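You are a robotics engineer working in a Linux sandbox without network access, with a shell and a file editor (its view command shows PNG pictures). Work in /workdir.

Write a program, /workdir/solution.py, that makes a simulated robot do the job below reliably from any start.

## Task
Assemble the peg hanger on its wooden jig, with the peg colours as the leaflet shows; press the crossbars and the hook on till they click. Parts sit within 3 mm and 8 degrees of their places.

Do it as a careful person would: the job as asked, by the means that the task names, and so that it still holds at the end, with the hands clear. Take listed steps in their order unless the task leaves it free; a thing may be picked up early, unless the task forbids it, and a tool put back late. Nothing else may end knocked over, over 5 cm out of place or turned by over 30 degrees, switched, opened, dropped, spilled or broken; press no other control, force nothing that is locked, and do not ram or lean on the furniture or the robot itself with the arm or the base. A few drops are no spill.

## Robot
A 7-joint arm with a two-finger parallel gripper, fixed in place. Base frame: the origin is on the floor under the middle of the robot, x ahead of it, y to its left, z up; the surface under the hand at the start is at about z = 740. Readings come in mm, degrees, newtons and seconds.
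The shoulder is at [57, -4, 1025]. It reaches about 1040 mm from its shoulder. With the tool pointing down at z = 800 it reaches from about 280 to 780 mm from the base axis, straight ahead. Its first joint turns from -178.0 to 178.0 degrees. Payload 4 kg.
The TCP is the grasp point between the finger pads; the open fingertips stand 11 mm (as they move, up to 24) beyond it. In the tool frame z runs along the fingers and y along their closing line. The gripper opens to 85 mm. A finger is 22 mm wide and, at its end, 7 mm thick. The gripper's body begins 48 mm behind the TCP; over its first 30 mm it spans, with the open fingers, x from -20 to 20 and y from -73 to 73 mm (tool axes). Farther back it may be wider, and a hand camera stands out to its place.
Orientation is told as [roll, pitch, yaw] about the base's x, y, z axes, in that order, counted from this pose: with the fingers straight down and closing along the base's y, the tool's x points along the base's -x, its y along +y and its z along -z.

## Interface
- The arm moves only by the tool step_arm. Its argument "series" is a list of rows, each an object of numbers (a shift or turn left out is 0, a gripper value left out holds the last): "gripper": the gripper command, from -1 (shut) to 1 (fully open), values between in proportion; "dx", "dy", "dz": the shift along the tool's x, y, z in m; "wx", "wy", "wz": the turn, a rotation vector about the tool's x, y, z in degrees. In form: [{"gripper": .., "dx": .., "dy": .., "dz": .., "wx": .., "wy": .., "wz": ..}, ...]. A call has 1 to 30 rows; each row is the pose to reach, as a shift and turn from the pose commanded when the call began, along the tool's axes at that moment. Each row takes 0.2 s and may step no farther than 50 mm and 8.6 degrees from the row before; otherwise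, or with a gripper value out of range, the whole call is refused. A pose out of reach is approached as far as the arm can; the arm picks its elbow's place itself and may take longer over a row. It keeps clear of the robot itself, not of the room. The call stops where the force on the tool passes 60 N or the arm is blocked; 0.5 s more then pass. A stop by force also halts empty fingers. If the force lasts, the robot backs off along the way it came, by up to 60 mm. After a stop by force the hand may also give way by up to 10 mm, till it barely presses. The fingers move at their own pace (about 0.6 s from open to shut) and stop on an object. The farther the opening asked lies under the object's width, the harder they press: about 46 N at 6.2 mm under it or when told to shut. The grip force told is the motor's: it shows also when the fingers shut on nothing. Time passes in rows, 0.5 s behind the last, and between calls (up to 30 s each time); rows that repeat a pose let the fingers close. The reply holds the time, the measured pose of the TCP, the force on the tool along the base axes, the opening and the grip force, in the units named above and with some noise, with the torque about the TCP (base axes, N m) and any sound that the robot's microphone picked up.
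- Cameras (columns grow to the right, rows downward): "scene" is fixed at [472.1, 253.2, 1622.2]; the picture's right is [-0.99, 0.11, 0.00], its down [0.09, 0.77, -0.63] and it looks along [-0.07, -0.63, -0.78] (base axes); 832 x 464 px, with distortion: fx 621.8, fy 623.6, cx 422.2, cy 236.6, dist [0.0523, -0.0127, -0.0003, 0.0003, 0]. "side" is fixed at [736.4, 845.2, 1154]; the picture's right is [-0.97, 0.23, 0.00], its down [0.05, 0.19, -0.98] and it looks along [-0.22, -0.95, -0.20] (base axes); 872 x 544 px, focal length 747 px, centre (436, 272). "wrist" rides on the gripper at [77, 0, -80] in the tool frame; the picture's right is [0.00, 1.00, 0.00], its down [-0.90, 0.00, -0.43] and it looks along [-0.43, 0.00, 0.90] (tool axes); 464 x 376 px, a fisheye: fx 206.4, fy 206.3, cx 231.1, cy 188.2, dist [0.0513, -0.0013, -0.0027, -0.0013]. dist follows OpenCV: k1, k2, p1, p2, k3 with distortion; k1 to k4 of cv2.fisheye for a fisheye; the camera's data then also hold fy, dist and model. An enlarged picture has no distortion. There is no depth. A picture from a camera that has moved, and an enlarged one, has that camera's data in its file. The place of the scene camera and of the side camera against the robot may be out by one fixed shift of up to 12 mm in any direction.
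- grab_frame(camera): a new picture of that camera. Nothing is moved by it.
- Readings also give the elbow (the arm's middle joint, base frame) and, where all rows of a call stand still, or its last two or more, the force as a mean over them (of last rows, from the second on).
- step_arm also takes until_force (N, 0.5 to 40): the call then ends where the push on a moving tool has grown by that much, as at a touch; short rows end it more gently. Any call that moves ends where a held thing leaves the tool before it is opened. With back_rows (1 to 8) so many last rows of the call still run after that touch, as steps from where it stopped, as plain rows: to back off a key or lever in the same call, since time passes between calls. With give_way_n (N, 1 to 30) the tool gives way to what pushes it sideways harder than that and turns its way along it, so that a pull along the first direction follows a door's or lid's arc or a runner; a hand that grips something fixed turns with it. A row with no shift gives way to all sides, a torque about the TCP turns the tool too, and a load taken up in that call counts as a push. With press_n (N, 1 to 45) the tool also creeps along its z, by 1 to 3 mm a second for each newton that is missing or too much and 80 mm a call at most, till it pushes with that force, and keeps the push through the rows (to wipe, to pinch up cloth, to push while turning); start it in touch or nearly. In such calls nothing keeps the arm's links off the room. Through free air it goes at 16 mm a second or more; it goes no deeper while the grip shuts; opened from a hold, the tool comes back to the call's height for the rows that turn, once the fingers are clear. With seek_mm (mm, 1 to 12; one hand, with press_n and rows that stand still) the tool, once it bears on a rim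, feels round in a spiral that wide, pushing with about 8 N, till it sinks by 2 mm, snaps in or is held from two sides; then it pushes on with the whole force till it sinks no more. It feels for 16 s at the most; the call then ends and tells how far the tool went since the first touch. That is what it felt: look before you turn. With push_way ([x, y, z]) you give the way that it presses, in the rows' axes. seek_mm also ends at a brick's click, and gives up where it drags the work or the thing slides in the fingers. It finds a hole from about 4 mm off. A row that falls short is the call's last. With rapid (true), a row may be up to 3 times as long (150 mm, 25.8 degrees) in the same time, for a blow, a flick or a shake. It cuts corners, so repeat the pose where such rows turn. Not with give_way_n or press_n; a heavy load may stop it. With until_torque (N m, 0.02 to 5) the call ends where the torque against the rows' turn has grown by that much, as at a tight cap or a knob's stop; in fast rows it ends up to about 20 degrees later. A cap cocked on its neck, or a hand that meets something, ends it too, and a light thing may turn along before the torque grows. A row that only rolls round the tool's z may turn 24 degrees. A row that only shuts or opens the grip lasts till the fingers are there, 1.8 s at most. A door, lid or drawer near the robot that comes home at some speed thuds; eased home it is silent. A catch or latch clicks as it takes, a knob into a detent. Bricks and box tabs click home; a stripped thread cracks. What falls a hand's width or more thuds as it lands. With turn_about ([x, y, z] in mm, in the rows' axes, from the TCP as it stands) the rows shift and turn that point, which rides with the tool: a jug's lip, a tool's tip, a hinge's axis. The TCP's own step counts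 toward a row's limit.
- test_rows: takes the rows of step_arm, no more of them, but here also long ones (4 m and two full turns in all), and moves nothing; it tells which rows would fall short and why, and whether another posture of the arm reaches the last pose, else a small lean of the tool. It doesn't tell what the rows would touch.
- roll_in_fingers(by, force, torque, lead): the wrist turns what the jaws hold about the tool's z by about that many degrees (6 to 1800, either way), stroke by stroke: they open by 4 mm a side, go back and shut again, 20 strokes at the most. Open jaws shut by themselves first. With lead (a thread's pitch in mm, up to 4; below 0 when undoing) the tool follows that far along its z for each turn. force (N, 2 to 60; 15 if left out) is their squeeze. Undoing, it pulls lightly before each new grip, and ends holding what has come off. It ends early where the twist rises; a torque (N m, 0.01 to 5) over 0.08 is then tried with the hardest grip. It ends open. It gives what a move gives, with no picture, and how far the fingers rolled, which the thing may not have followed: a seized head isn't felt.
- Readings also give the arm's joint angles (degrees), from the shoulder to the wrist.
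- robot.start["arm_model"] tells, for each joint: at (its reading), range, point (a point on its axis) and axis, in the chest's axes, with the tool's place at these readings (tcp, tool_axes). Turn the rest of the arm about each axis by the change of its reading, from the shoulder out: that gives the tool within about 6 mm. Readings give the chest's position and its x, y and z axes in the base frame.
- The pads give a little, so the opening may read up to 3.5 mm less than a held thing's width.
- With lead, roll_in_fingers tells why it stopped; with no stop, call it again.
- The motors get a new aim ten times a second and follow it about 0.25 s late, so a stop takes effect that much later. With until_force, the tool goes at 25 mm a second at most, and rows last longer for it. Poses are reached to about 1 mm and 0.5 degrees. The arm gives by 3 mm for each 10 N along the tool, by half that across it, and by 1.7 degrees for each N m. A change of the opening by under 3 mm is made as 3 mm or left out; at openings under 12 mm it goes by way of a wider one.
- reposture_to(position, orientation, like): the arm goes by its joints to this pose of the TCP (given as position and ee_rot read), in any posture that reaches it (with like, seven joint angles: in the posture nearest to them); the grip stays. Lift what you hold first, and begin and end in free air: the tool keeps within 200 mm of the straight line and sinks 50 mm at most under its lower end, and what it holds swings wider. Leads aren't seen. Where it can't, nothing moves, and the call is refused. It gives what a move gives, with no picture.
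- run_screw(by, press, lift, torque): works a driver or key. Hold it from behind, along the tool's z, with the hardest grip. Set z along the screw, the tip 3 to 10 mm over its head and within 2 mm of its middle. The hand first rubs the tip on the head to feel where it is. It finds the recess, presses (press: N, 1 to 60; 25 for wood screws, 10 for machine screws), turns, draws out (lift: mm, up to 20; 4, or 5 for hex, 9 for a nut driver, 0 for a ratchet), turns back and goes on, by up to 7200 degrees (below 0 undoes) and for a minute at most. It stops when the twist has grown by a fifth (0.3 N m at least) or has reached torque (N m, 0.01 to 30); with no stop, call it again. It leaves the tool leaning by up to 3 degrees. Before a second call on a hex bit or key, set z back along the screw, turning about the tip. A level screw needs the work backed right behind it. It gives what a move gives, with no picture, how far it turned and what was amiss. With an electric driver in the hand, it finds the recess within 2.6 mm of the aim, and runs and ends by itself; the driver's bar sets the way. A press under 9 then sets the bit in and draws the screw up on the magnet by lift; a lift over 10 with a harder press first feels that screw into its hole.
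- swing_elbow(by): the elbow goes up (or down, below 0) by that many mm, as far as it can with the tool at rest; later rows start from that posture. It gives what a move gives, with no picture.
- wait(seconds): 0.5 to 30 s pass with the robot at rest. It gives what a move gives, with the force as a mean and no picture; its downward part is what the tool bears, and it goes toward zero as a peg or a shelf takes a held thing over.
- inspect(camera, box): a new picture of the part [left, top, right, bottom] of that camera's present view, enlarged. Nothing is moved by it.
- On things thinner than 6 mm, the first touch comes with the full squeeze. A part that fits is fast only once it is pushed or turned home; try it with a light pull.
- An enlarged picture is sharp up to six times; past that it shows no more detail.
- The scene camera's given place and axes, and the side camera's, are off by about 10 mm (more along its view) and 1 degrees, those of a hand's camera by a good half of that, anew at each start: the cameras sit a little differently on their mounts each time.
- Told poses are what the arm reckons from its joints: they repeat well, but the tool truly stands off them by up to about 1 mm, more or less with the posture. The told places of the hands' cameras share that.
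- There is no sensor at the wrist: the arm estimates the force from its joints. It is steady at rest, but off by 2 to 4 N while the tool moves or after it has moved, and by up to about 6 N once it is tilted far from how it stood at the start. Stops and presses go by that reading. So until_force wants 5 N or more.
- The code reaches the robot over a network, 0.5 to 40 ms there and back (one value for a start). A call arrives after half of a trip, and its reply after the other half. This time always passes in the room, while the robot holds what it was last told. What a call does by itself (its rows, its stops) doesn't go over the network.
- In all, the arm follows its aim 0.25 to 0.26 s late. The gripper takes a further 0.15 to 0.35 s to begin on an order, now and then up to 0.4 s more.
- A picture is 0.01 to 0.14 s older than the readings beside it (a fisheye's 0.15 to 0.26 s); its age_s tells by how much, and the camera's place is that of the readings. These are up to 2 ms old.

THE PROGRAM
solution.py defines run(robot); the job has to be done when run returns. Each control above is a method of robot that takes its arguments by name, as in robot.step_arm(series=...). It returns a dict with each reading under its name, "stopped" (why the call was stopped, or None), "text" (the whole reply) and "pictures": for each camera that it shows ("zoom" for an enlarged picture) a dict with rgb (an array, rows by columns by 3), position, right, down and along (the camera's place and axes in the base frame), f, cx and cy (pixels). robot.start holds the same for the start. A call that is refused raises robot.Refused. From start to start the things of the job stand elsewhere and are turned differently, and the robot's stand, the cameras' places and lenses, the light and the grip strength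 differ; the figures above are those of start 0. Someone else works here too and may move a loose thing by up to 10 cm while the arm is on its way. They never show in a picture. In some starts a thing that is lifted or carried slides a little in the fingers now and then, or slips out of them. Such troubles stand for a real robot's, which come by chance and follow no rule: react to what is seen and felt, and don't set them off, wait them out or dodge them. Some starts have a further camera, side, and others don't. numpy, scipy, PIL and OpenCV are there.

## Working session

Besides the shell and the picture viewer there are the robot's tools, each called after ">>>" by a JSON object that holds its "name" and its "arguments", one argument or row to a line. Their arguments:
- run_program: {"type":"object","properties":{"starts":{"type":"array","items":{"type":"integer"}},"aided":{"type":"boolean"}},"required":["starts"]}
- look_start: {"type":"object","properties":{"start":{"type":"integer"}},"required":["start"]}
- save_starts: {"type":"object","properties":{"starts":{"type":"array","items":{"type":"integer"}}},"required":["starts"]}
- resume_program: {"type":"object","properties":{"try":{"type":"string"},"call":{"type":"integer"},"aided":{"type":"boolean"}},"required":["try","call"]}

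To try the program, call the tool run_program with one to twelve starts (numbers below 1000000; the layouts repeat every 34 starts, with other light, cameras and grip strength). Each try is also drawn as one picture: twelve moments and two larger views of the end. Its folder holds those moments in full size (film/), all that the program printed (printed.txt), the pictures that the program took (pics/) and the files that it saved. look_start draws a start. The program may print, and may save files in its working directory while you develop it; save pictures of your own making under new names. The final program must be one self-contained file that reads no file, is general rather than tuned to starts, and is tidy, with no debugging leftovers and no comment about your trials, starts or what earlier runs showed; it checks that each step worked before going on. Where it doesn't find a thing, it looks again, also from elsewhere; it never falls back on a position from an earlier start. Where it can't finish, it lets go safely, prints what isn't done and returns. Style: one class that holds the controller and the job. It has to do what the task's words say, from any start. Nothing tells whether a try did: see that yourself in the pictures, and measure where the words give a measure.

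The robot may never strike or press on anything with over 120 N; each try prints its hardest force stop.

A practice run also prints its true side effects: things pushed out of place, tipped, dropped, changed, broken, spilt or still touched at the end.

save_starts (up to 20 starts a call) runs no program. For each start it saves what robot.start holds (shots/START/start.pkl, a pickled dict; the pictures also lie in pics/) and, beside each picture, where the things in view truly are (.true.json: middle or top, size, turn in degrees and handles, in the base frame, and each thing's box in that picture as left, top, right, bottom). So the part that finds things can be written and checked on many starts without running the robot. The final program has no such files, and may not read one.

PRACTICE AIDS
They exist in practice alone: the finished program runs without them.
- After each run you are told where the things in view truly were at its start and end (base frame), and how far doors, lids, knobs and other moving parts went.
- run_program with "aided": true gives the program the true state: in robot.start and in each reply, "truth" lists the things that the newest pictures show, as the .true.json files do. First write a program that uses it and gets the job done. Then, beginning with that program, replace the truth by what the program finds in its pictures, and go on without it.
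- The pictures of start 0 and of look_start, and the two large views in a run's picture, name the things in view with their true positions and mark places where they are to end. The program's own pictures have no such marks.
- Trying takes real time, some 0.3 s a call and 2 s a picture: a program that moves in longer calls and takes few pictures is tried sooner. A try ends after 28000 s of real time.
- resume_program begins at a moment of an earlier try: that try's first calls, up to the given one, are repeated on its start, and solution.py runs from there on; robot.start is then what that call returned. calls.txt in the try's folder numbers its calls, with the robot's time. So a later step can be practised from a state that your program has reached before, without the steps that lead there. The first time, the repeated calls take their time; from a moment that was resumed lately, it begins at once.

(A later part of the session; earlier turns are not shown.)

>>> {"name": "run_program", "arguments": {
  "starts": [509,510,511,512,513,514,515,516,517,518,519,520]
}}

```text
start 509: the program ran to its end; ended at 751 s after 418 calls; force stops 0; side effects: none; picture: runs/086_start509/film.png
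truly, at the start (base frame, mm): hanger spine middle [732.0, -237.0, 754.0], turned -45.0 degrees; red peg middle [308.0, -590.0, 779.0], turned -135.0 degrees; red peg middle [308.0, -534.0, 779.0], turned -135.0 degrees; red peg middle [280.0, -675.0, 779.0], turned -135.0 degrees; red peg middle [280.0, -619.0, 779.0], turned -135.0 degrees; yellow peg middle [223.0, -619.0, 779.0], turned -135.0 degrees; yellow peg middle [364.0, -590.0, 779.0], turned -135.0 degrees; yellow peg middle [280.0, -562.0, 779.0], turned -135.0 degrees; yellow peg middle [308.0, -647.0, 779.0], turned -135.0 degrees; blue peg middle [336.0, -619.0, 779.0], turned -135.0 degrees; blue peg middle [251.0, -590.0, 779.0], turned -135.0 degrees; blue peg middle [336.0, -562.0, 779.0], turned -135.0 degrees; blue peg middle [251.0, -647.0, 779.0], turned -135.0 degrees; white crossbar middle [571.0, -312.0, 744.0], turned 37.0 degrees; white crossbar middle [761.0, -218.0, 744.0], turned 46.0 degrees; white crossbar middle [710.0, -297.0, 744.0], turned -137.0 degrees
truly, at the end (base frame, mm): hanger spine middle [503.0, -467.0, 824.0], turned -135.0 degrees; red peg middle [579.0, -437.0, 805.0], turned -136.0 degrees; red peg middle [604.0, -462.0, 805.0], turned -135.0 degrees; red peg middle [508.0, -366.0, 805.0], turned -134.0 degrees; red peg middle [532.0, -390.0, 805.0], turned -135.0 degrees; yellow peg middle [480.0, -444.0, 805.0], turned -135.0 degrees; yellow peg middle [551.0, -515.0, 805.0], turned -134.0 degrees; yellow peg middle [526.0, -490.0, 805.0], turned -135.0 degrees; yellow peg middle [454.0, -419.0, 805.0], turned -137.0 degrees; blue peg middle [473.0, -542.0, 805.0], turned 45.0 degrees; blue peg middle [426.0, -497.0, 805.0], turned -134.0 degrees;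 blue peg middle [498.0, -567.0, 805.0], turned -135.0 degrees; blue peg middle [402.0, -472.0, 805.0], turned -135.0 degrees; white crossbar middle [556.0, -414.0, 824.0], turned 45.0 degrees; white crossbar middle [450.0, -520.0, 824.0], turned 45.0 degrees; white crossbar middle [503.0, -467.0, 824.0], turned -135.0 degrees
The hanger is assembled.

start 510: the program ran to its end; ended at 619 s after 366 calls; force stops 0; side effects: none; picture: runs/086_start510/film.png
truly, at the start (base frame, mm): hanger spine middle [721.0, -228.0, 754.0], turned 172.0 degrees; red peg middle [202.0, -555.0, 779.0], turned -135.0 degrees; red peg middle [202.0, -498.0, 779.0], turned -135.0 degrees; red peg middle [173.0, -640.0, 779.0], turned -135.0 degrees; red peg middle [173.0, -583.0, 779.0], turned -135.0 degrees; yellow peg middle [117.0, -583.0, 779.0], turned -135.0 degrees; yellow peg middle [258.0, -555.0, 779.0], turned -135.0 degrees; yellow peg middle [173.0, -527.0, 779.0], turned -135.0 degrees; yellow peg middle [202.0, -612.0, 779.0], turned -135.0 degrees; blue peg middle [230.0, -583.0, 779.0], turned -135.0 degrees; blue peg middle [145.0, -555.0, 779.0], turned -135.0 degrees; blue peg middle [230.0, -527.0, 779.0], turned -135.0 degrees; blue peg middle [145.0, -612.0, 779.0], turned -135.0 degrees; white crossbar middle [339.0, -333.0, 744.0], turned -34.0 degrees; white crossbar middle [493.0, -238.0, 744.0], turned -155.0 degrees; white crossbar middle [598.0, -254.0, 744.0], turned -135.0 degrees
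truly, at the end (base frame, mm): hanger spine middle [396.0, -432.0, 824.0], turned 45.0 degrees; red peg middle [473.0, -402.0, 805.0], turned -135.0 degrees; red peg middle [497.0, -427.0, 805.0], turned -135.0 degrees; red peg middle [401.0, -330.0, 805.0], turned -137.0 degrees; red peg middle [425.0, -355.0, 805.0], turned -135.0 degrees; yellow peg middle [348.0, -384.0, 805.0], turned -136.0 degrees; yellow peg middle [444.0, -480.0, 805.0], turned -134.0 degrees; yellow peg middle [419.0, -455.0, 805.0], turned -135.0 degrees; yellow peg middle [373.0, -408.0, 805.0], turned -135.0 degrees; blue peg middle [367.0, -508.0, 805.0], turned -135.0 degrees; blue peg middle [319.0, -462.0, 805.0], turned -135.0 degrees; blue peg middle [392.0, -533.0, 805.0], turned -135.0 degrees; blue peg middle [295.0, -437.0, 805.0], turned -135.0 degrees; white crossbar middle [449.0, -379.0, 824.0], turned 45.0 degrees; white crossbar middle [343.0, -485.0, 824.0], turned -135.0 degrees; white crossbar middle [396.0, -432.0, 824.0], turned -135.0 degrees
The hanger is assembled.

start 511: the program ran to its end; ended at 703 s after 400 calls; force stops 0; side effects: none; picture: runs/086_start511/film.png
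truly, at the start (base frame, mm): hanger spine middle [742.0, -298.0, 754.0], turned 121.0 degrees; red peg middle [237.0, -590.0, 779.0], turned -135.0 degrees; red peg middle [237.0, -534.0, 779.0], turned -135.0 degrees; red peg middle [209.0, -675.0, 779.0], turned -135.0 degrees; red peg middle [209.0, -619.0, 779.0], turned -135.0 degrees; yellow peg middle [152.0, -619.0, 779.0], turned -135.0 degrees; yellow peg middle [294.0, -590.0, 779.0], turned -135.0 degrees; yellow peg middle [209.0, -562.0, 779.0], turned -135.0 degrees; yellow peg middle [237.0, -647.0, 779.0], turned -135.0 degrees; blue peg middle [265.0, -619.0, 779.0], turned -135.0 degrees; blue peg middle [181.0, -590.0, 779.0], turned -135.0 degrees; blue peg middle [265.0, -562.0, 779.0], turned -135.0 degrees; blue peg middle [181.0, -647.0, 779.0], turned -135.0 degrees; white crossbar middle [520.0, -355.0, 744.0], turned -132.0 degrees; white crossbar middle [559.0, -289.0, 744.0], turned -118.0 degrees; white crossbar middle [586.0, -235.0, 744.0], turned -136.0 degrees
truly, at the end (base frame, mm): hanger spine middle [432.0, -467.0, 824.0], turned 45.0 degrees; red peg middle [508.0, -438.0, 805.0], turned -135.0 degrees; red peg middle [533.0, -462.0, 805.0], turned -135.0 degrees; red peg middle [436.0, -366.0, 805.0], turned -134.0 degrees; red peg middle [461.0, -391.0, 805.0], turned -135.0 degrees; yellow peg middle [383.0, -419.0, 805.0], turned -135.0 degrees; yellow peg middle [480.0, -515.0, 805.0], turned -135.0 degrees; yellow peg middle [455.0, -490.0, 805.0], turned -135.0 degrees; yellow peg middle [408.0, -444.0, 805.0], turned -134.0 degrees; blue peg middle [402.0, -543.0, 805.0], turned -134.0 degrees; blue peg middle [355.0, -497.0, 805.0], turned -138.0 degrees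; blue peg middle [427.0, -568.0, 805.0], turned -135.0 degrees; blue peg middle [330.0, -472.0, 805.0], turned -135.0 degrees; white crossbar middle [485.0, -414.0, 824.0], turned -135.0 degrees; white crossbar middle [379.0, -520.0, 824.0], turned -135.0 degrees; white crossbar middle [432.0, -467.0, 824.0], turned -135.0 degrees
The hanger is assembled.

start 512: the program ran to its end; ended at 741 s after 393 calls; force stops 0; side effects: none; picture: runs/086_start512/film.png
truly, at the start (base frame, mm): hanger spine middle [653.0, -160.0, 754.0], turned -18.0 degrees; red peg middle [237.0, -590.0, 779.0], turned -135.0 degrees; red peg middle [237.0, -534.0, 779.0], turned -135.0 degrees; red peg middle [209.0, -675.0, 779.0], turned -135.0 degrees; red peg middle [209.0, -619.0, 779.0], turned -135.0 degrees; yellow peg middle [152.0, -619.0, 779.0], turned -135.0 degrees; yellow peg middle [293.0, -590.0, 779.0], turned -135.0 degrees; yellow peg middle [209.0, -562.0, 779.0], turned -135.0 degrees; yellow peg middle [237.0, -647.0, 779.0], turned -135.0 degrees; blue peg middle [265.0, -619.0, 779.0], turned -135.0 degrees; blue peg middle [180.0, -590.0, 779.0], turned -135.0 degrees; blue peg middle [265.0, -562.0, 779.0], turned -135.0 degrees; blue peg middle [180.0, -647.0, 779.0], turned -135.0 degrees; white crossbar middle [441.0, -284.0, 744.0], turned -52.0 degrees; white crossbar middle [577.0, -321.0, 744.0], turned -136.0 degrees; white crossbar middle [602.0, -257.0, 744.0], turned -123.0 degrees
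truly, at the end (base frame, mm): hanger spine middle [432.0, -467.0, 824.0], turned -135.0 degrees; red peg middle [508.0, -437.0, 805.0], turned -135.0 degrees; red peg middle [533.0, -462.0, 805.0], turned -135.0 degrees; red peg middle [437.0, -366.0, 805.0], turned -135.0 degrees; red peg middle [462.0, -391.0, 805.0], turned -136.0 degrees; yellow peg middle [384.0, -418.0, 805.0], turned -136.0 degrees; yellow peg middle [480.0, -515.0, 805.0], turned -135.0 degrees; yellow peg middle [455.0, -490.0, 805.0], turned -135.0 degrees; yellow peg middle [408.0, -444.0, 805.0], turned -135.0 degrees; blue peg middle [402.0, -543.0, 805.0], turned -136.0 degrees; blue peg middle [356.0, -497.0, 805.0], turned -135.0 degrees; blue peg middle [426.0, -568.0, 805.0], turned -135.0 degrees; blue peg middle [331.0, -472.0, 805.0], turned -135.0 degrees; white crossbar middle [379.0, -520.0, 824.0], turned -135.0 degrees; white crossbar middle [432.0, -467.0, 824.0], turned -135.0 degrees; white crossbar middle [485.0, -414.0, 824.0], turned -135.0 degrees
The hanger is assembled.

start 513: the program ran to its end; ended at 817 s after 452 calls; force stops 0; side effects: none; picture: runs/086_start513/film.png
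truly, at the start (base frame, mm): hanger spine middle [809.0, -162.0, 754.0], turned 124.0 degrees; red peg middle [343.0, -484.0, 779.0], turned -135.0 degrees; red peg middle [343.0, -428.0, 779.0], turned -135.0 degrees; red peg middle [315.0, -569.0, 779.0], turned -135.0 degrees; red peg middle [315.0, -513.0, 779.0], turned -135.0 degrees; yellow peg middle [258.0, -513.0, 779.0], turned -135.0 degrees; yellow peg middle [400.0, -484.0, 779.0], turned -135.0 degrees; yellow peg middle [315.0, -456.0, 779.0], turned -135.0 degrees; yellow peg middle [343.0, -541.0, 779.0], turned -135.0 degrees; blue peg middle [371.0, -513.0, 779.0], turned -135.0 degrees; blue peg middle [287.0, -484.0, 779.0], turned -135.0 degrees; blue peg middle [371.0, -456.0, 779.0], turned -135.0 degrees; blue peg middle [287.0, -541.0, 779.0], turned -135.0 degrees; white crossbar middle [616.0, -201.0, 744.0], turned 37.0 degrees; white crossbar middle [690.0, -185.0, 744.0], turned -138.0 degrees; white crossbar middle [779.0, -218.0, 744.0], turned -135.0 degrees
truly, at the end (base frame, mm): hanger spine middle [538.0, -361.0, 824.0], turned 45.0 degrees; red peg middle [614.0, -331.0, 805.0], turned -135.0 degrees; red peg middle [639.0, -356.0, 805.0], turned -135.0 degrees; red peg middle [542.0, -260.0, 805.0], turned -134.0 degrees; red peg middle [567.0, -285.0, 805.0], turned -136.0 degrees; yellow peg middle [489.0, -313.0, 805.0], turned -135.0 degrees; yellow peg middle [586.0, -409.0, 805.0], turned -135.0 degrees; yellow peg middle [561.0, -385.0, 805.0], turned -135.0 degrees; yellow peg middle [514.0, -338.0, 805.0], turned -135.0 degrees; blue peg middle [508.0, -438.0, 805.0], turned -135.0 degrees; blue peg middle [462.0, -391.0, 805.0], turned -135.0 degrees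; blue peg middle [533.0, -462.0, 805.0], turned -135.0 degrees; blue peg middle [436.0, -367.0, 805.0], turned -135.0 degrees; white crossbar middle [538.0, -361.0, 824.0], turned 45.0 degrees; white crossbar middle [591.0, -308.0, 824.0], turned -135.0 degrees; white crossbar middle [485.0, -414.0, 824.0], turned -135.0 degrees
the fingers met something near the crossbar
the arm was stopped on its way (stopped in row 3: the held thing left the tool; the commanded pose is now the measured one)
The hanger is assembled.

start 514: the program ran to its end; ended at 738 s after 409 calls; force stops 0; side effects: none; picture: runs/086_start514/film.png
truly, at the start (base frame, mm): hanger spine middle [802.0, -317.0, 754.0], turned 132.0 degrees; red peg middle [308.0, -590.0, 779.0], turned -135.0 degrees; red peg middle [308.0, -534.0, 779.0], turned -135.0 degrees; red peg middle [279.0, -675.0, 779.0], turned -135.0 degrees; red peg middle [279.0, -619.0, 779.0], turned -135.0 degrees; yellow peg middle [223.0, -619.0, 779.0], turned -135.0 degrees; yellow peg middle [364.0, -590.0, 779.0], turned -135.0 degrees; yellow peg middle [279.0, -562.0, 779.0], turned -135.0 degrees; yellow peg middle [308.0, -647.0, 779.0], turned -135.0 degrees; blue peg middle [336.0, -619.0, 779.0], turned -135.0 degrees; blue peg middle [251.0, -590.0, 779.0], turned -135.0 degrees; blue peg middle [336.0, -562.0, 779.0], turned -135.0 degrees; blue peg middle [251.0, -647.0, 779.0], turned -135.0 degrees; white crossbar middle [411.0, -371.0, 744.0], turned -40.0 degrees; white crossbar middle [562.0, -308.0, 744.0], turned -134.0 degrees; white crossbar middle [609.0, -266.0, 744.0], turned -118.0 degrees
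truly, at the end (base frame, mm): hanger spine middle [502.0, -467.0, 824.0], turned 45.0 degrees; red peg middle [579.0, -437.0, 805.0], turned -135.0 degrees; red peg middle [603.0, -462.0, 805.0], turned -135.0 degrees; red peg middle [507.0, -366.0, 805.0], turned -132.0 degrees; red peg middle [532.0, -391.0, 805.0], turned -135.0 degrees; yellow peg middle [479.0, -444.0, 805.0], turned -135.0 degrees; yellow peg middle [550.0, -515.0, 805.0], turned -134.0 degrees; yellow peg middle [525.0, -490.0, 805.0], turned -135.0 degrees; yellow peg middle [454.0, -418.0, 805.0], turned -135.0 degrees; blue peg middle [473.0, -544.0, 805.0], turned -135.0 degrees; blue peg middle [426.0, -497.0, 805.0], turned -131.0 degrees; blue peg middle [497.0, -568.0, 805.0], turned -135.0 degrees; blue peg middle [401.0, -472.0, 805.0], turned -135.0 degrees; white crossbar middle [449.0, -520.0, 824.0], turned -135.0 degrees; white crossbar middle [555.0, -414.0, 824.0], turned -135.0 degrees; white crossbar middle [502.0, -467.0, 824.0], turned -135.0 degrees
The hanger is assembled.

start 515: the program ran to its end; ended at 796 s after 445 calls; force stops 0; side effects: none; picture: runs/086_start515/film.png
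truly, at the start (base frame, mm): hanger spine middle [655.0, -220.0, 754.0], turned -42.0 degrees; red peg middle [237.0, -590.0, 779.0], turned -135.0 degrees; red peg middle [237.0, -534.0, 779.0], turned -135.0 degrees; red peg middle [209.0, -675.0, 779.0], turned -135.0 degrees; red peg middle [209.0, -619.0, 779.0], turned -135.0 degrees; yellow peg middle [152.0, -619.0, 779.0], turned -135.0 degrees; yellow peg middle [294.0, -590.0, 779.0], turned -135.0 degrees; yellow peg middle [209.0, -562.0, 779.0], turned -135.0 degrees; yellow peg middle [237.0, -647.0, 779.0], turned -135.0 degrees; blue peg middle [265.0, -619.0, 779.0], turned -135.0 degrees; blue peg middle [181.0, -590.0, 779.0], turned -135.0 degrees; blue peg middle [265.0, -562.0, 779.0], turned -135.0 degrees; blue peg middle [181.0, -647.0, 779.0], turned -135.0 degrees; white crossbar middle [523.0, -334.0, 744.0], turned -146.0 degrees; white crossbar middle [586.0, -291.0, 744.0], turned -134.0 degrees; white crossbar middle [620.0, -265.0, 744.0], turned -137.0 degrees
truly, at the end (base frame, mm): hanger spine middle [431.0, -467.0, 824.0], turned -135.0 degrees; red peg middle [508.0, -437.0, 805.0], turned -135.0 degrees; red peg middle [532.0, -462.0, 805.0], turned -135.0 degrees; red peg middle [436.0, -366.0, 805.0], turned -135.0 degrees; red peg middle [461.0, -391.0, 805.0], turned -135.0 degrees; yellow peg middle [383.0, -419.0, 805.0], turned -135.0 degrees; yellow peg middle [479.0, -515.0, 805.0], turned -135.0 degrees; yellow peg middle [455.0, -490.0, 805.0], turned -135.0 degrees; yellow peg middle [408.0, -444.0, 805.0], turned -135.0 degrees; blue peg middle [402.0, -543.0, 805.0], turned -135.0 degrees; blue peg middle [355.0, -497.0, 805.0], turned -135.0 degrees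; blue peg middle [427.0, -568.0, 805.0], turned -134.0 degrees; blue peg middle [330.0, -472.0, 805.0], turned -135.0 degrees; white crossbar middle [484.0, -414.0, 824.0], turned -135.0 degrees; white crossbar middle [378.0, -520.0, 824.0], turned -135.0 degrees; white crossbar middle [431.0, -467.0, 824.0], turned -135.0 degrees
the spine is not where it should be
the spine is out of its seat
The hanger is assembled.

start 516: the program ran to its end; ended at 813 s after 451 calls; force stops 0; side effects: none; picture: runs/086_start516/film.png
truly, at the start (base frame, mm): hanger spine middle [747.0, -115.0, 754.0], turned 119.0 degrees; red peg middle [272.0, -484.0, 779.0], turned -135.0 degrees; red peg middle [272.0, -428.0, 779.0], turned -135.0 degrees; red peg middle [244.0, -569.0, 779.0], turned -135.0 degrees; red peg middle [244.0, -513.0, 779.0], turned -135.0 degrees; yellow peg middle [188.0, -513.0, 779.0], turned -135.0 degrees; yellow peg middle [329.0, -484.0, 779.0], turned -135.0 degrees; yellow peg middle [244.0, -456.0, 779.0], turned -135.0 degrees; yellow peg middle [272.0, -541.0, 779.0], turned -135.0 degrees; blue peg middle [301.0, -513.0, 779.0], turned -135.0 degrees; blue peg middle [216.0, -484.0, 779.0], turned -135.0 degrees; blue peg middle [301.0, -456.0, 779.0], turned -135.0 degrees; blue peg middle [216.0, -541.0, 779.0], turned -135.0 degrees; white crossbar middle [371.0, -300.0, 744.0], turned -30.0 degrees; white crossbar middle [578.0, -217.0, 744.0], turned 85.0 degrees; white crossbar middle [661.0, -166.0, 744.0], turned -135.0 degrees
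truly, at the end (base frame, mm): hanger spine middle [467.0, -360.0, 824.0], turned 45.0 degrees; red peg middle [544.0, -331.0, 805.0], turned -135.0 degrees; red peg middle [569.0, -355.0, 805.0], turned -135.0 degrees; red peg middle [473.0, -259.0, 805.0], turned -135.0 degrees; red peg middle [497.0, -284.0, 805.0], turned -135.0 degrees; yellow peg middle [419.0, -312.0, 805.0], turned -135.0 degrees; yellow peg middle [516.0, -408.0, 805.0], turned -135.0 degrees; yellow peg middle [491.0, -384.0, 805.0], turned -135.0 degrees; yellow peg middle [444.0, -337.0, 805.0], turned -135.0 degrees; blue peg middle [438.0, -437.0, 805.0], turned -135.0 degrees; blue peg middle [392.0, -390.0, 805.0], turned -135.0 degrees; blue peg middle [463.0, -461.0, 805.0], turned -135.0 degrees; blue peg middle [366.0, -365.0, 805.0], turned -133.0 degrees; white crossbar middle [467.0, -360.0, 824.0], turned 45.0 degrees; white crossbar middle [521.0, -307.0, 824.0], turned 45.0 degrees; white crossbar middle [414.0, -413.0, 824.0], turned -135.0 degrees
the arm was stopped on its way (stopped in row 9: the held thing left the tool; the commanded pose is now the measured one)
the hook is not where it should be
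The hanger is assembled.

start 517: the program ran to its end; ended at 874 s after 463 calls; force stops 0; side effects: none; picture: runs/086_start517/film.png
truly, at the start (base frame, mm): hanger spine middle [632.0, -194.0, 754.0], turned -43.0 degrees; red peg middle [202.0, -555.0, 779.0], turned -135.0 degrees; red peg middle [202.0, -498.0, 779.0], turned -135.0 degrees; red peg middle [173.0, -640.0, 779.0], turned -135.0 degrees; red peg middle [173.0, -583.0, 779.0], turned -135.0 degrees; yellow peg middle [117.0, -583.0, 779.0], turned -135.0 degrees; yellow peg middle [258.0, -555.0, 779.0], turned -135.0 degrees; yellow peg middle [173.0, -527.0, 779.0], turned -135.0 degrees; yellow peg middle [202.0, -612.0, 779.0], turned -135.0 degrees; blue peg middle [230.0, -583.0, 779.0], turned -135.0 degrees; blue peg middle [145.0, -555.0, 779.0], turned -135.0 degrees; blue peg middle [230.0, -527.0, 779.0], turned -135.0 degrees; blue peg middle [145.0, -612.0, 779.0], turned -135.0 degrees; white crossbar middle [515.0, -310.0, 744.0], turned -114.0 degrees; white crossbar middle [435.0, -213.0, 744.0], turned -53.0 degrees; white crossbar middle [597.0, -241.0, 744.0], turned -127.0 degrees
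truly, at the end (base frame, mm): hanger spine middle [397.0, -431.0, 824.0], turned -135.0 degrees; red peg middle [473.0, -401.0, 805.0], turned -135.0 degrees; red peg middle [498.0, -427.0, 805.0], turned -135.0 degrees; red peg middle [402.0, -330.0, 805.0], turned -134.0 degrees; red peg middle [426.0, -355.0, 805.0], turned -135.0 degrees; yellow peg middle [349.0, -383.0, 805.0], turned -135.0 degrees; yellow peg middle [445.0, -479.0, 805.0], turned -136.0 degrees; yellow peg middle [420.0, -455.0, 805.0], turned -135.0 degrees; yellow peg middle [374.0, -408.0, 805.0], turned -135.0 degrees; blue peg middle [367.0, -508.0, 805.0], turned -135.0 degrees; blue peg middle [320.0, -461.0, 805.0], turned -135.0 degrees; blue peg middle [392.0, -532.0, 805.0], turned -135.0 degrees; blue peg middle [296.0, -437.0, 805.0], turned -135.0 degrees; white crossbar middle [450.0, -378.0, 824.0], turned -135.0 degrees; white crossbar middle [344.0, -484.0, 824.0], turned -135.0 degrees; white crossbar middle [397.0, -431.0, 824.0], turned -135.0 degrees
the arm was stopped on its way (stopped in row 3: the held thing left the tool; the commanded pose is now the measured one)
the fingers met something near the crossbar
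The hanger is assembled.

start 518: the program ran to its end; ended at 860 s after 472 calls; force stops 0; side effects: none; picture: runs/086_start518/film.png
truly, at the start (base frame, mm): hanger spine middle [699.0, -71.0, 754.0], turned -48.0 degrees; red peg middle [308.0, -449.0, 779.0], turned -135.0 degrees; red peg middle [308.0, -392.0, 779.0], turned -135.0 degrees; red peg middle [280.0, -534.0, 779.0], turned -135.0 degrees; red peg middle [279.0, -477.0, 779.0], turned -135.0 degrees; yellow peg middle [223.0, -477.0, 779.0], turned -135.0 degrees; yellow peg middle [364.0, -449.0, 779.0], turned -135.0 degrees; yellow peg middle [279.0, -421.0, 779.0], turned -135.0 degrees; yellow peg middle [308.0, -505.0, 779.0], turned -135.0 degrees; blue peg middle [336.0, -477.0, 779.0], turned -135.0 degrees; blue peg middle [251.0, -449.0, 779.0], turned -135.0 degrees; blue peg middle [336.0, -421.0, 779.0], turned -135.0 degrees; blue peg middle [251.0, -505.0, 779.0], turned -135.0 degrees; white crossbar middle [586.0, -193.0, 744.0], turned -144.0 degrees; white crossbar middle [613.0, -122.0, 744.0], turned -143.0 degrees; white crossbar middle [684.0, -123.0, 744.0], turned -133.0 degrees
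truly, at the end (base frame, mm): hanger spine middle [503.0, -325.0, 824.0], turned -135.0 degrees; red peg middle [579.0, -295.0, 805.0], turned -135.0 degrees; red peg middle [604.0, -320.0, 805.0], turned -135.0 degrees; red peg middle [507.0, -224.0, 805.0], turned -137.0 degrees; red peg middle [533.0, -249.0, 805.0], turned -136.0 degrees; yellow peg middle [455.0, -277.0, 805.0], turned -133.0 degrees; yellow peg middle [551.0, -373.0, 805.0], turned -135.0 degrees; yellow peg middle [526.0, -348.0, 805.0], turned -135.0 degrees; yellow peg middle [480.0, -302.0, 805.0], turned -135.0 degrees; blue peg middle [473.0, -402.0, 805.0], turned -135.0 degrees; blue peg middle [427.0, -355.0, 805.0], turned -135.0 degrees; blue peg middle [498.0, -426.0, 805.0], turned -135.0 degrees; blue peg middle [402.0, -330.0, 805.0], turned -134.0 degrees; white crossbar middle [556.0, -272.0, 824.0], turned -135.0 degrees; white crossbar middle [450.0, -378.0, 824.0], turned -135.0 degrees; white crossbar middle [503.0, -325.0, 824.0], turned -135.0 degrees
the arm was stopped on its way (stopped in row 7: the held thing left the tool; the commanded pose is now the measured one)
the fingers have missed the blue peg
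The hanger is assembled.

start 519: the program ran to its end; ended at 771 s after 439 calls; force stops 0; side effects: none; picture: runs/086_start519/film.png
truly, at the start (base frame, mm): hanger spine middle [641.0, -249.0, 754.0], turned 117.0 degrees; red peg middle [237.0, -590.0, 779.0], turned -135.0 degrees; red peg middle [237.0, -534.0, 779.0], turned -135.0 degrees; red peg middle [209.0, -675.0, 779.0], turned -135.0 degrees; red peg middle [209.0, -619.0, 779.0], turned -135.0 degrees; yellow peg middle [152.0, -619.0, 779.0], turned -135.0 degrees; yellow peg middle [293.0, -590.0, 779.0], turned -135.0 degrees; yellow peg middle [209.0, -562.0, 779.0], turned -135.0 degrees; yellow peg middle [237.0, -647.0, 779.0], turned -135.0 degrees; blue peg middle [265.0, -619.0, 779.0], turned -135.0 degrees; blue peg middle [180.0, -590.0, 779.0], turned -135.0 degrees; blue peg middle [265.0, -562.0, 779.0], turned -135.0 degrees; blue peg middle [180.0, -647.0, 779.0], turned -135.0 degrees; white crossbar middle [345.0, -389.0, 744.0], turned 153.0 degrees; white crossbar middle [586.0, -316.0, 744.0], turned -127.0 degrees; white crossbar middle [468.0, -305.0, 744.0], turned 63.0 degrees
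truly, at the end (base frame, mm): hanger spine middle [431.0, -467.0, 824.0], turned 45.0 degrees; red peg middle [508.0, -437.0, 805.0], turned -134.0 degrees; red peg middle [532.0, -462.0, 805.0], turned -135.0 degrees; red peg middle [437.0, -366.0, 805.0], turned -135.0 degrees; red peg middle [462.0, -391.0, 805.0], turned -135.0 degrees; yellow peg middle [384.0, -419.0, 805.0], turned -135.0 degrees; yellow peg middle [480.0, -515.0, 805.0], turned -136.0 degrees; yellow peg middle [455.0, -490.0, 805.0], turned -135.0 degrees; yellow peg middle [408.0, -444.0, 805.0], turned -135.0 degrees; blue peg middle [402.0, -543.0, 805.0], turned -134.0 degrees; blue peg middle [355.0, -497.0, 805.0], turned -134.0 degrees; blue peg middle [427.0, -568.0, 805.0], turned -136.0 degrees; blue peg middle [330.0, -472.0, 805.0], turned -135.0 degrees; white crossbar middle [485.0, -414.0, 824.0], turned -135.0 degrees; white crossbar middle [378.0, -520.0, 824.0], turned -135.0 degrees; white crossbar middle [431.0, -467.0, 824.0], turned 45.0 degrees
the fingers met something near the crossbar
the arm was stopped on its way (stopped in row 3: the held thing left the tool; the commanded pose is now the measured one)
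The hanger is assembled.

start 520: the program ran to its end; ended at 693 s after 411 calls; force stops 0; side effects: none; picture: runs/086_start520/film.png
truly, at the start (base frame, mm): hanger spine middle [770.0, -325.0, 754.0], turned 96.0 degrees; red peg middle [237.0, -590.0, 779.0], turned -135.0 degrees; red peg middle [237.0, -534.0, 779.0], turned -135.0 degrees; red peg middle [209.0, -675.0, 779.0], turned -135.0 degrees; red peg middle [209.0, -619.0, 779.0], turned -135.0 degrees; yellow peg middle [152.0, -619.0, 779.0], turned -135.0 degrees; yellow peg middle [293.0, -590.0, 779.0], turned -135.0 degrees; yellow peg middle [209.0, -562.0, 779.0], turned -135.0 degrees; yellow peg middle [237.0, -647.0, 779.0], turned -135.0 degrees; blue peg middle [265.0, -619.0, 779.0], turned -135.0 degrees; blue peg middle [180.0, -590.0, 779.0], turned -135.0 degrees; blue peg middle [265.0, -562.0, 779.0], turned -135.0 degrees; blue peg middle [180.0, -647.0, 779.0], turned -135.0 degrees; white crossbar middle [558.0, -357.0, 744.0], turned -124.0 degrees; white crossbar middle [607.0, -311.0, 744.0], turned -135.0 degrees; white crossbar middle [483.0, -250.0, 744.0], turned 142.0 degrees
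truly, at the end (base frame, mm): hanger spine middle [432.0, -467.0, 824.0], turned 45.0 degrees; red peg middle [508.0, -437.0, 805.0], turned -135.0 degrees; red peg middle [533.0, -462.0, 805.0], turned -136.0 degrees; red peg middle [437.0, -366.0, 805.0], turned -135.0 degrees; red peg middle [462.0, -390.0, 805.0], turned -135.0 degrees; yellow peg middle [384.0, -419.0, 805.0], turned -135.0 degrees; yellow peg middle [480.0, -515.0, 805.0], turned -135.0 degrees; yellow peg middle [456.0, -490.0, 805.0], turned -135.0 degrees; yellow peg middle [409.0, -443.0, 805.0], turned -135.0 degrees; blue peg middle [402.0, -543.0, 805.0], turned -135.0 degrees; blue peg middle [355.0, -497.0, 805.0], turned -135.0 degrees; blue peg middle [428.0, -568.0, 805.0], turned -135.0 degrees; blue peg middle [331.0, -472.0, 805.0], turned -135.0 degrees; white crossbar middle [432.0, -467.0, 824.0], turned -135.0 degrees; white crossbar middle [379.0, -520.0, 824.0], turned -135.0 degrees; white crossbar middle [485.0, -414.0, 824.0], turned 45.0 degrees
the hook is not where it should be
The hanger is assembled.
```

```bash
cd /workdir && cmp solution.py /tmp/final_086.py && echo same && python /tmp/ends.py 086 && cat /tmp/ends.py
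```

```text
same
import sys,glob,cv2,numpy as np,os
sys.path.insert(0,'dev'); from geo import tile
ims=[]
for d in sorted(glob.glob(f'runs/{sys.argv[1]}*')):
    if 'is assembled' not in open(d+'/printed.txt').read(): continue
    fs=sorted(glob.glob(d+'/pics/*_zoom.png'),key=lambda f:int(os.path.basename(f).split('_')[0]))
    im=cv2.imread(fs[-3]); h,w=im.shape[:2]
    im=cv2.resize(im,(420,int(420*h/w)))
    cv2.putText(im,d[-3:],(5,22),0,0.8,(0,255,255),2); ims.append(im)
tile(ims,4)
```

View /workdir/v/a.png

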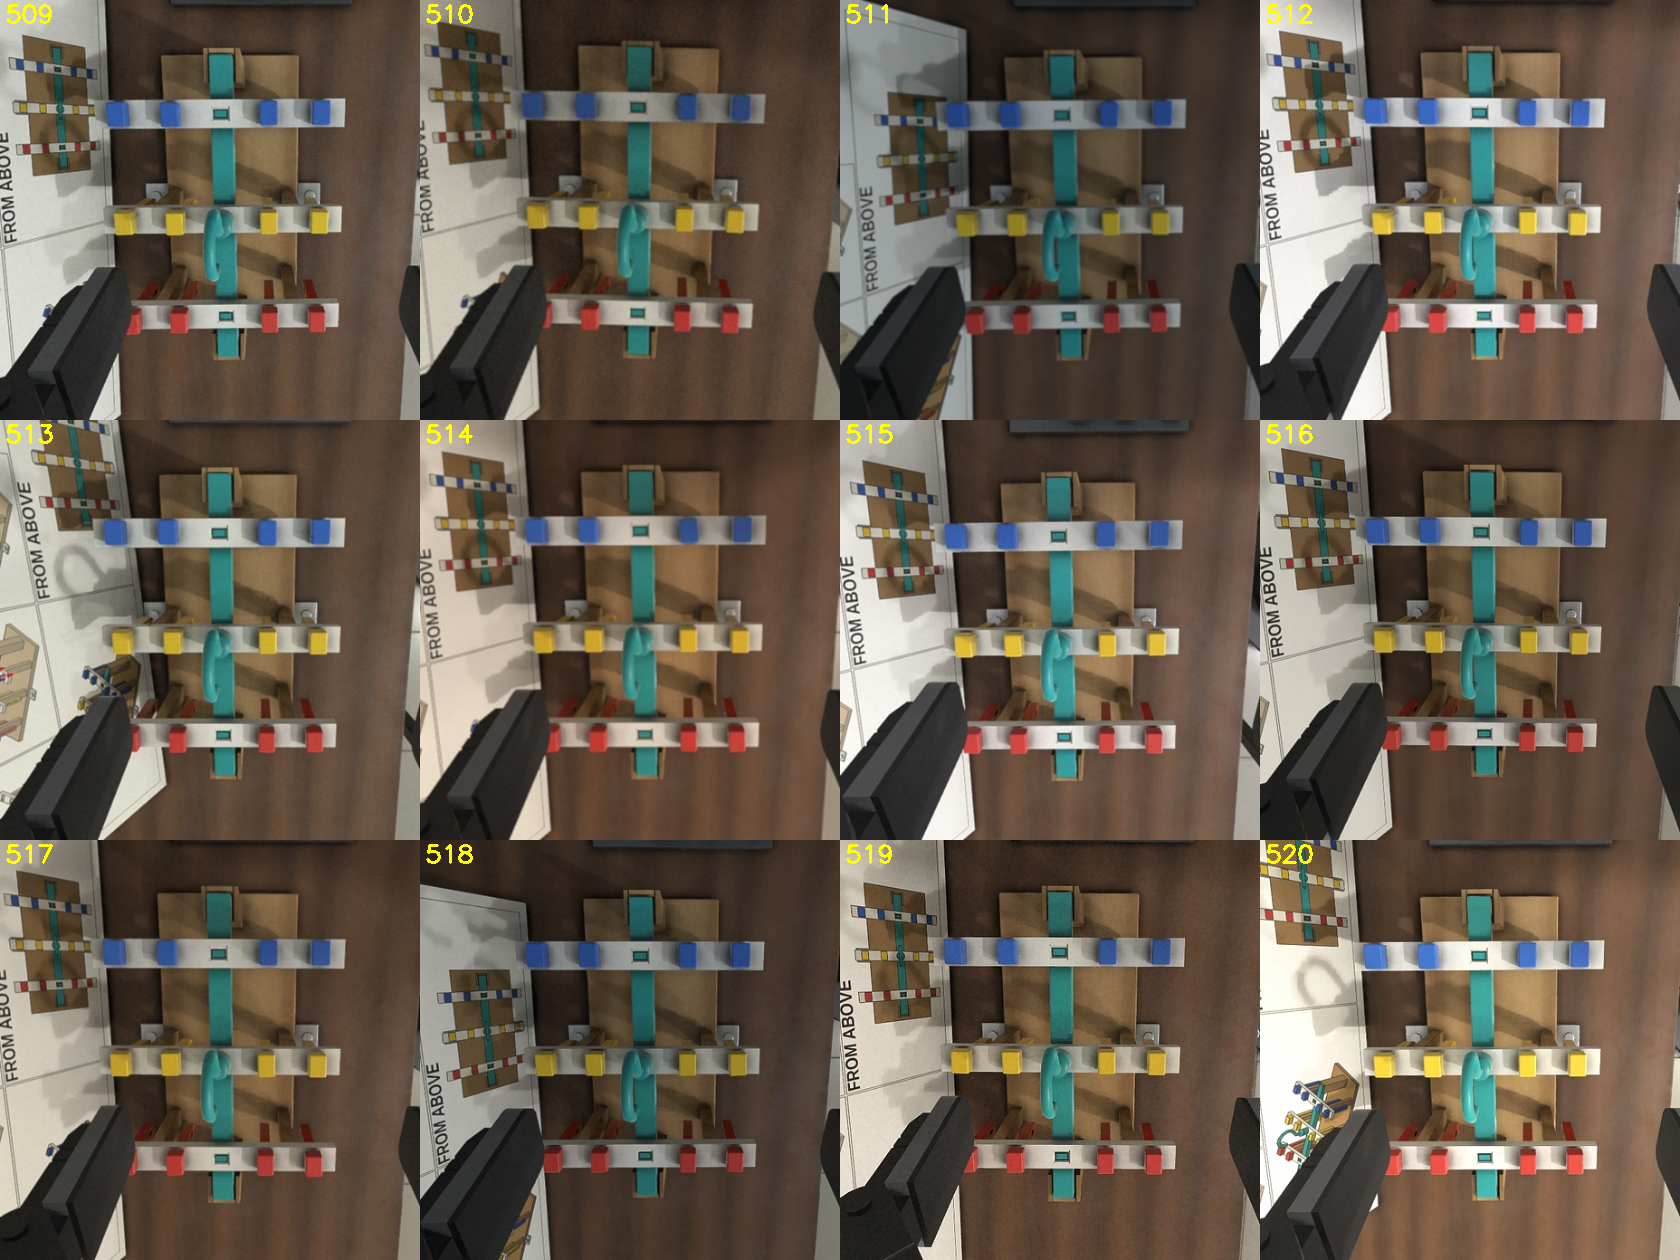

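```bash
cd /workdir && ls runs | grep ^086; ls runs/086_509 2>/dev/null || ls runs/$(ls runs | grep ^086 | head -1)
```

```text
086_start509
086_start510
086_start511
086_start512
086_start513
086_start514
086_start515
086_start516
086_start517
086_start518
086_start519
086_start520
calls.txt
film
film.png
pics
printed.txt
solution.py
```

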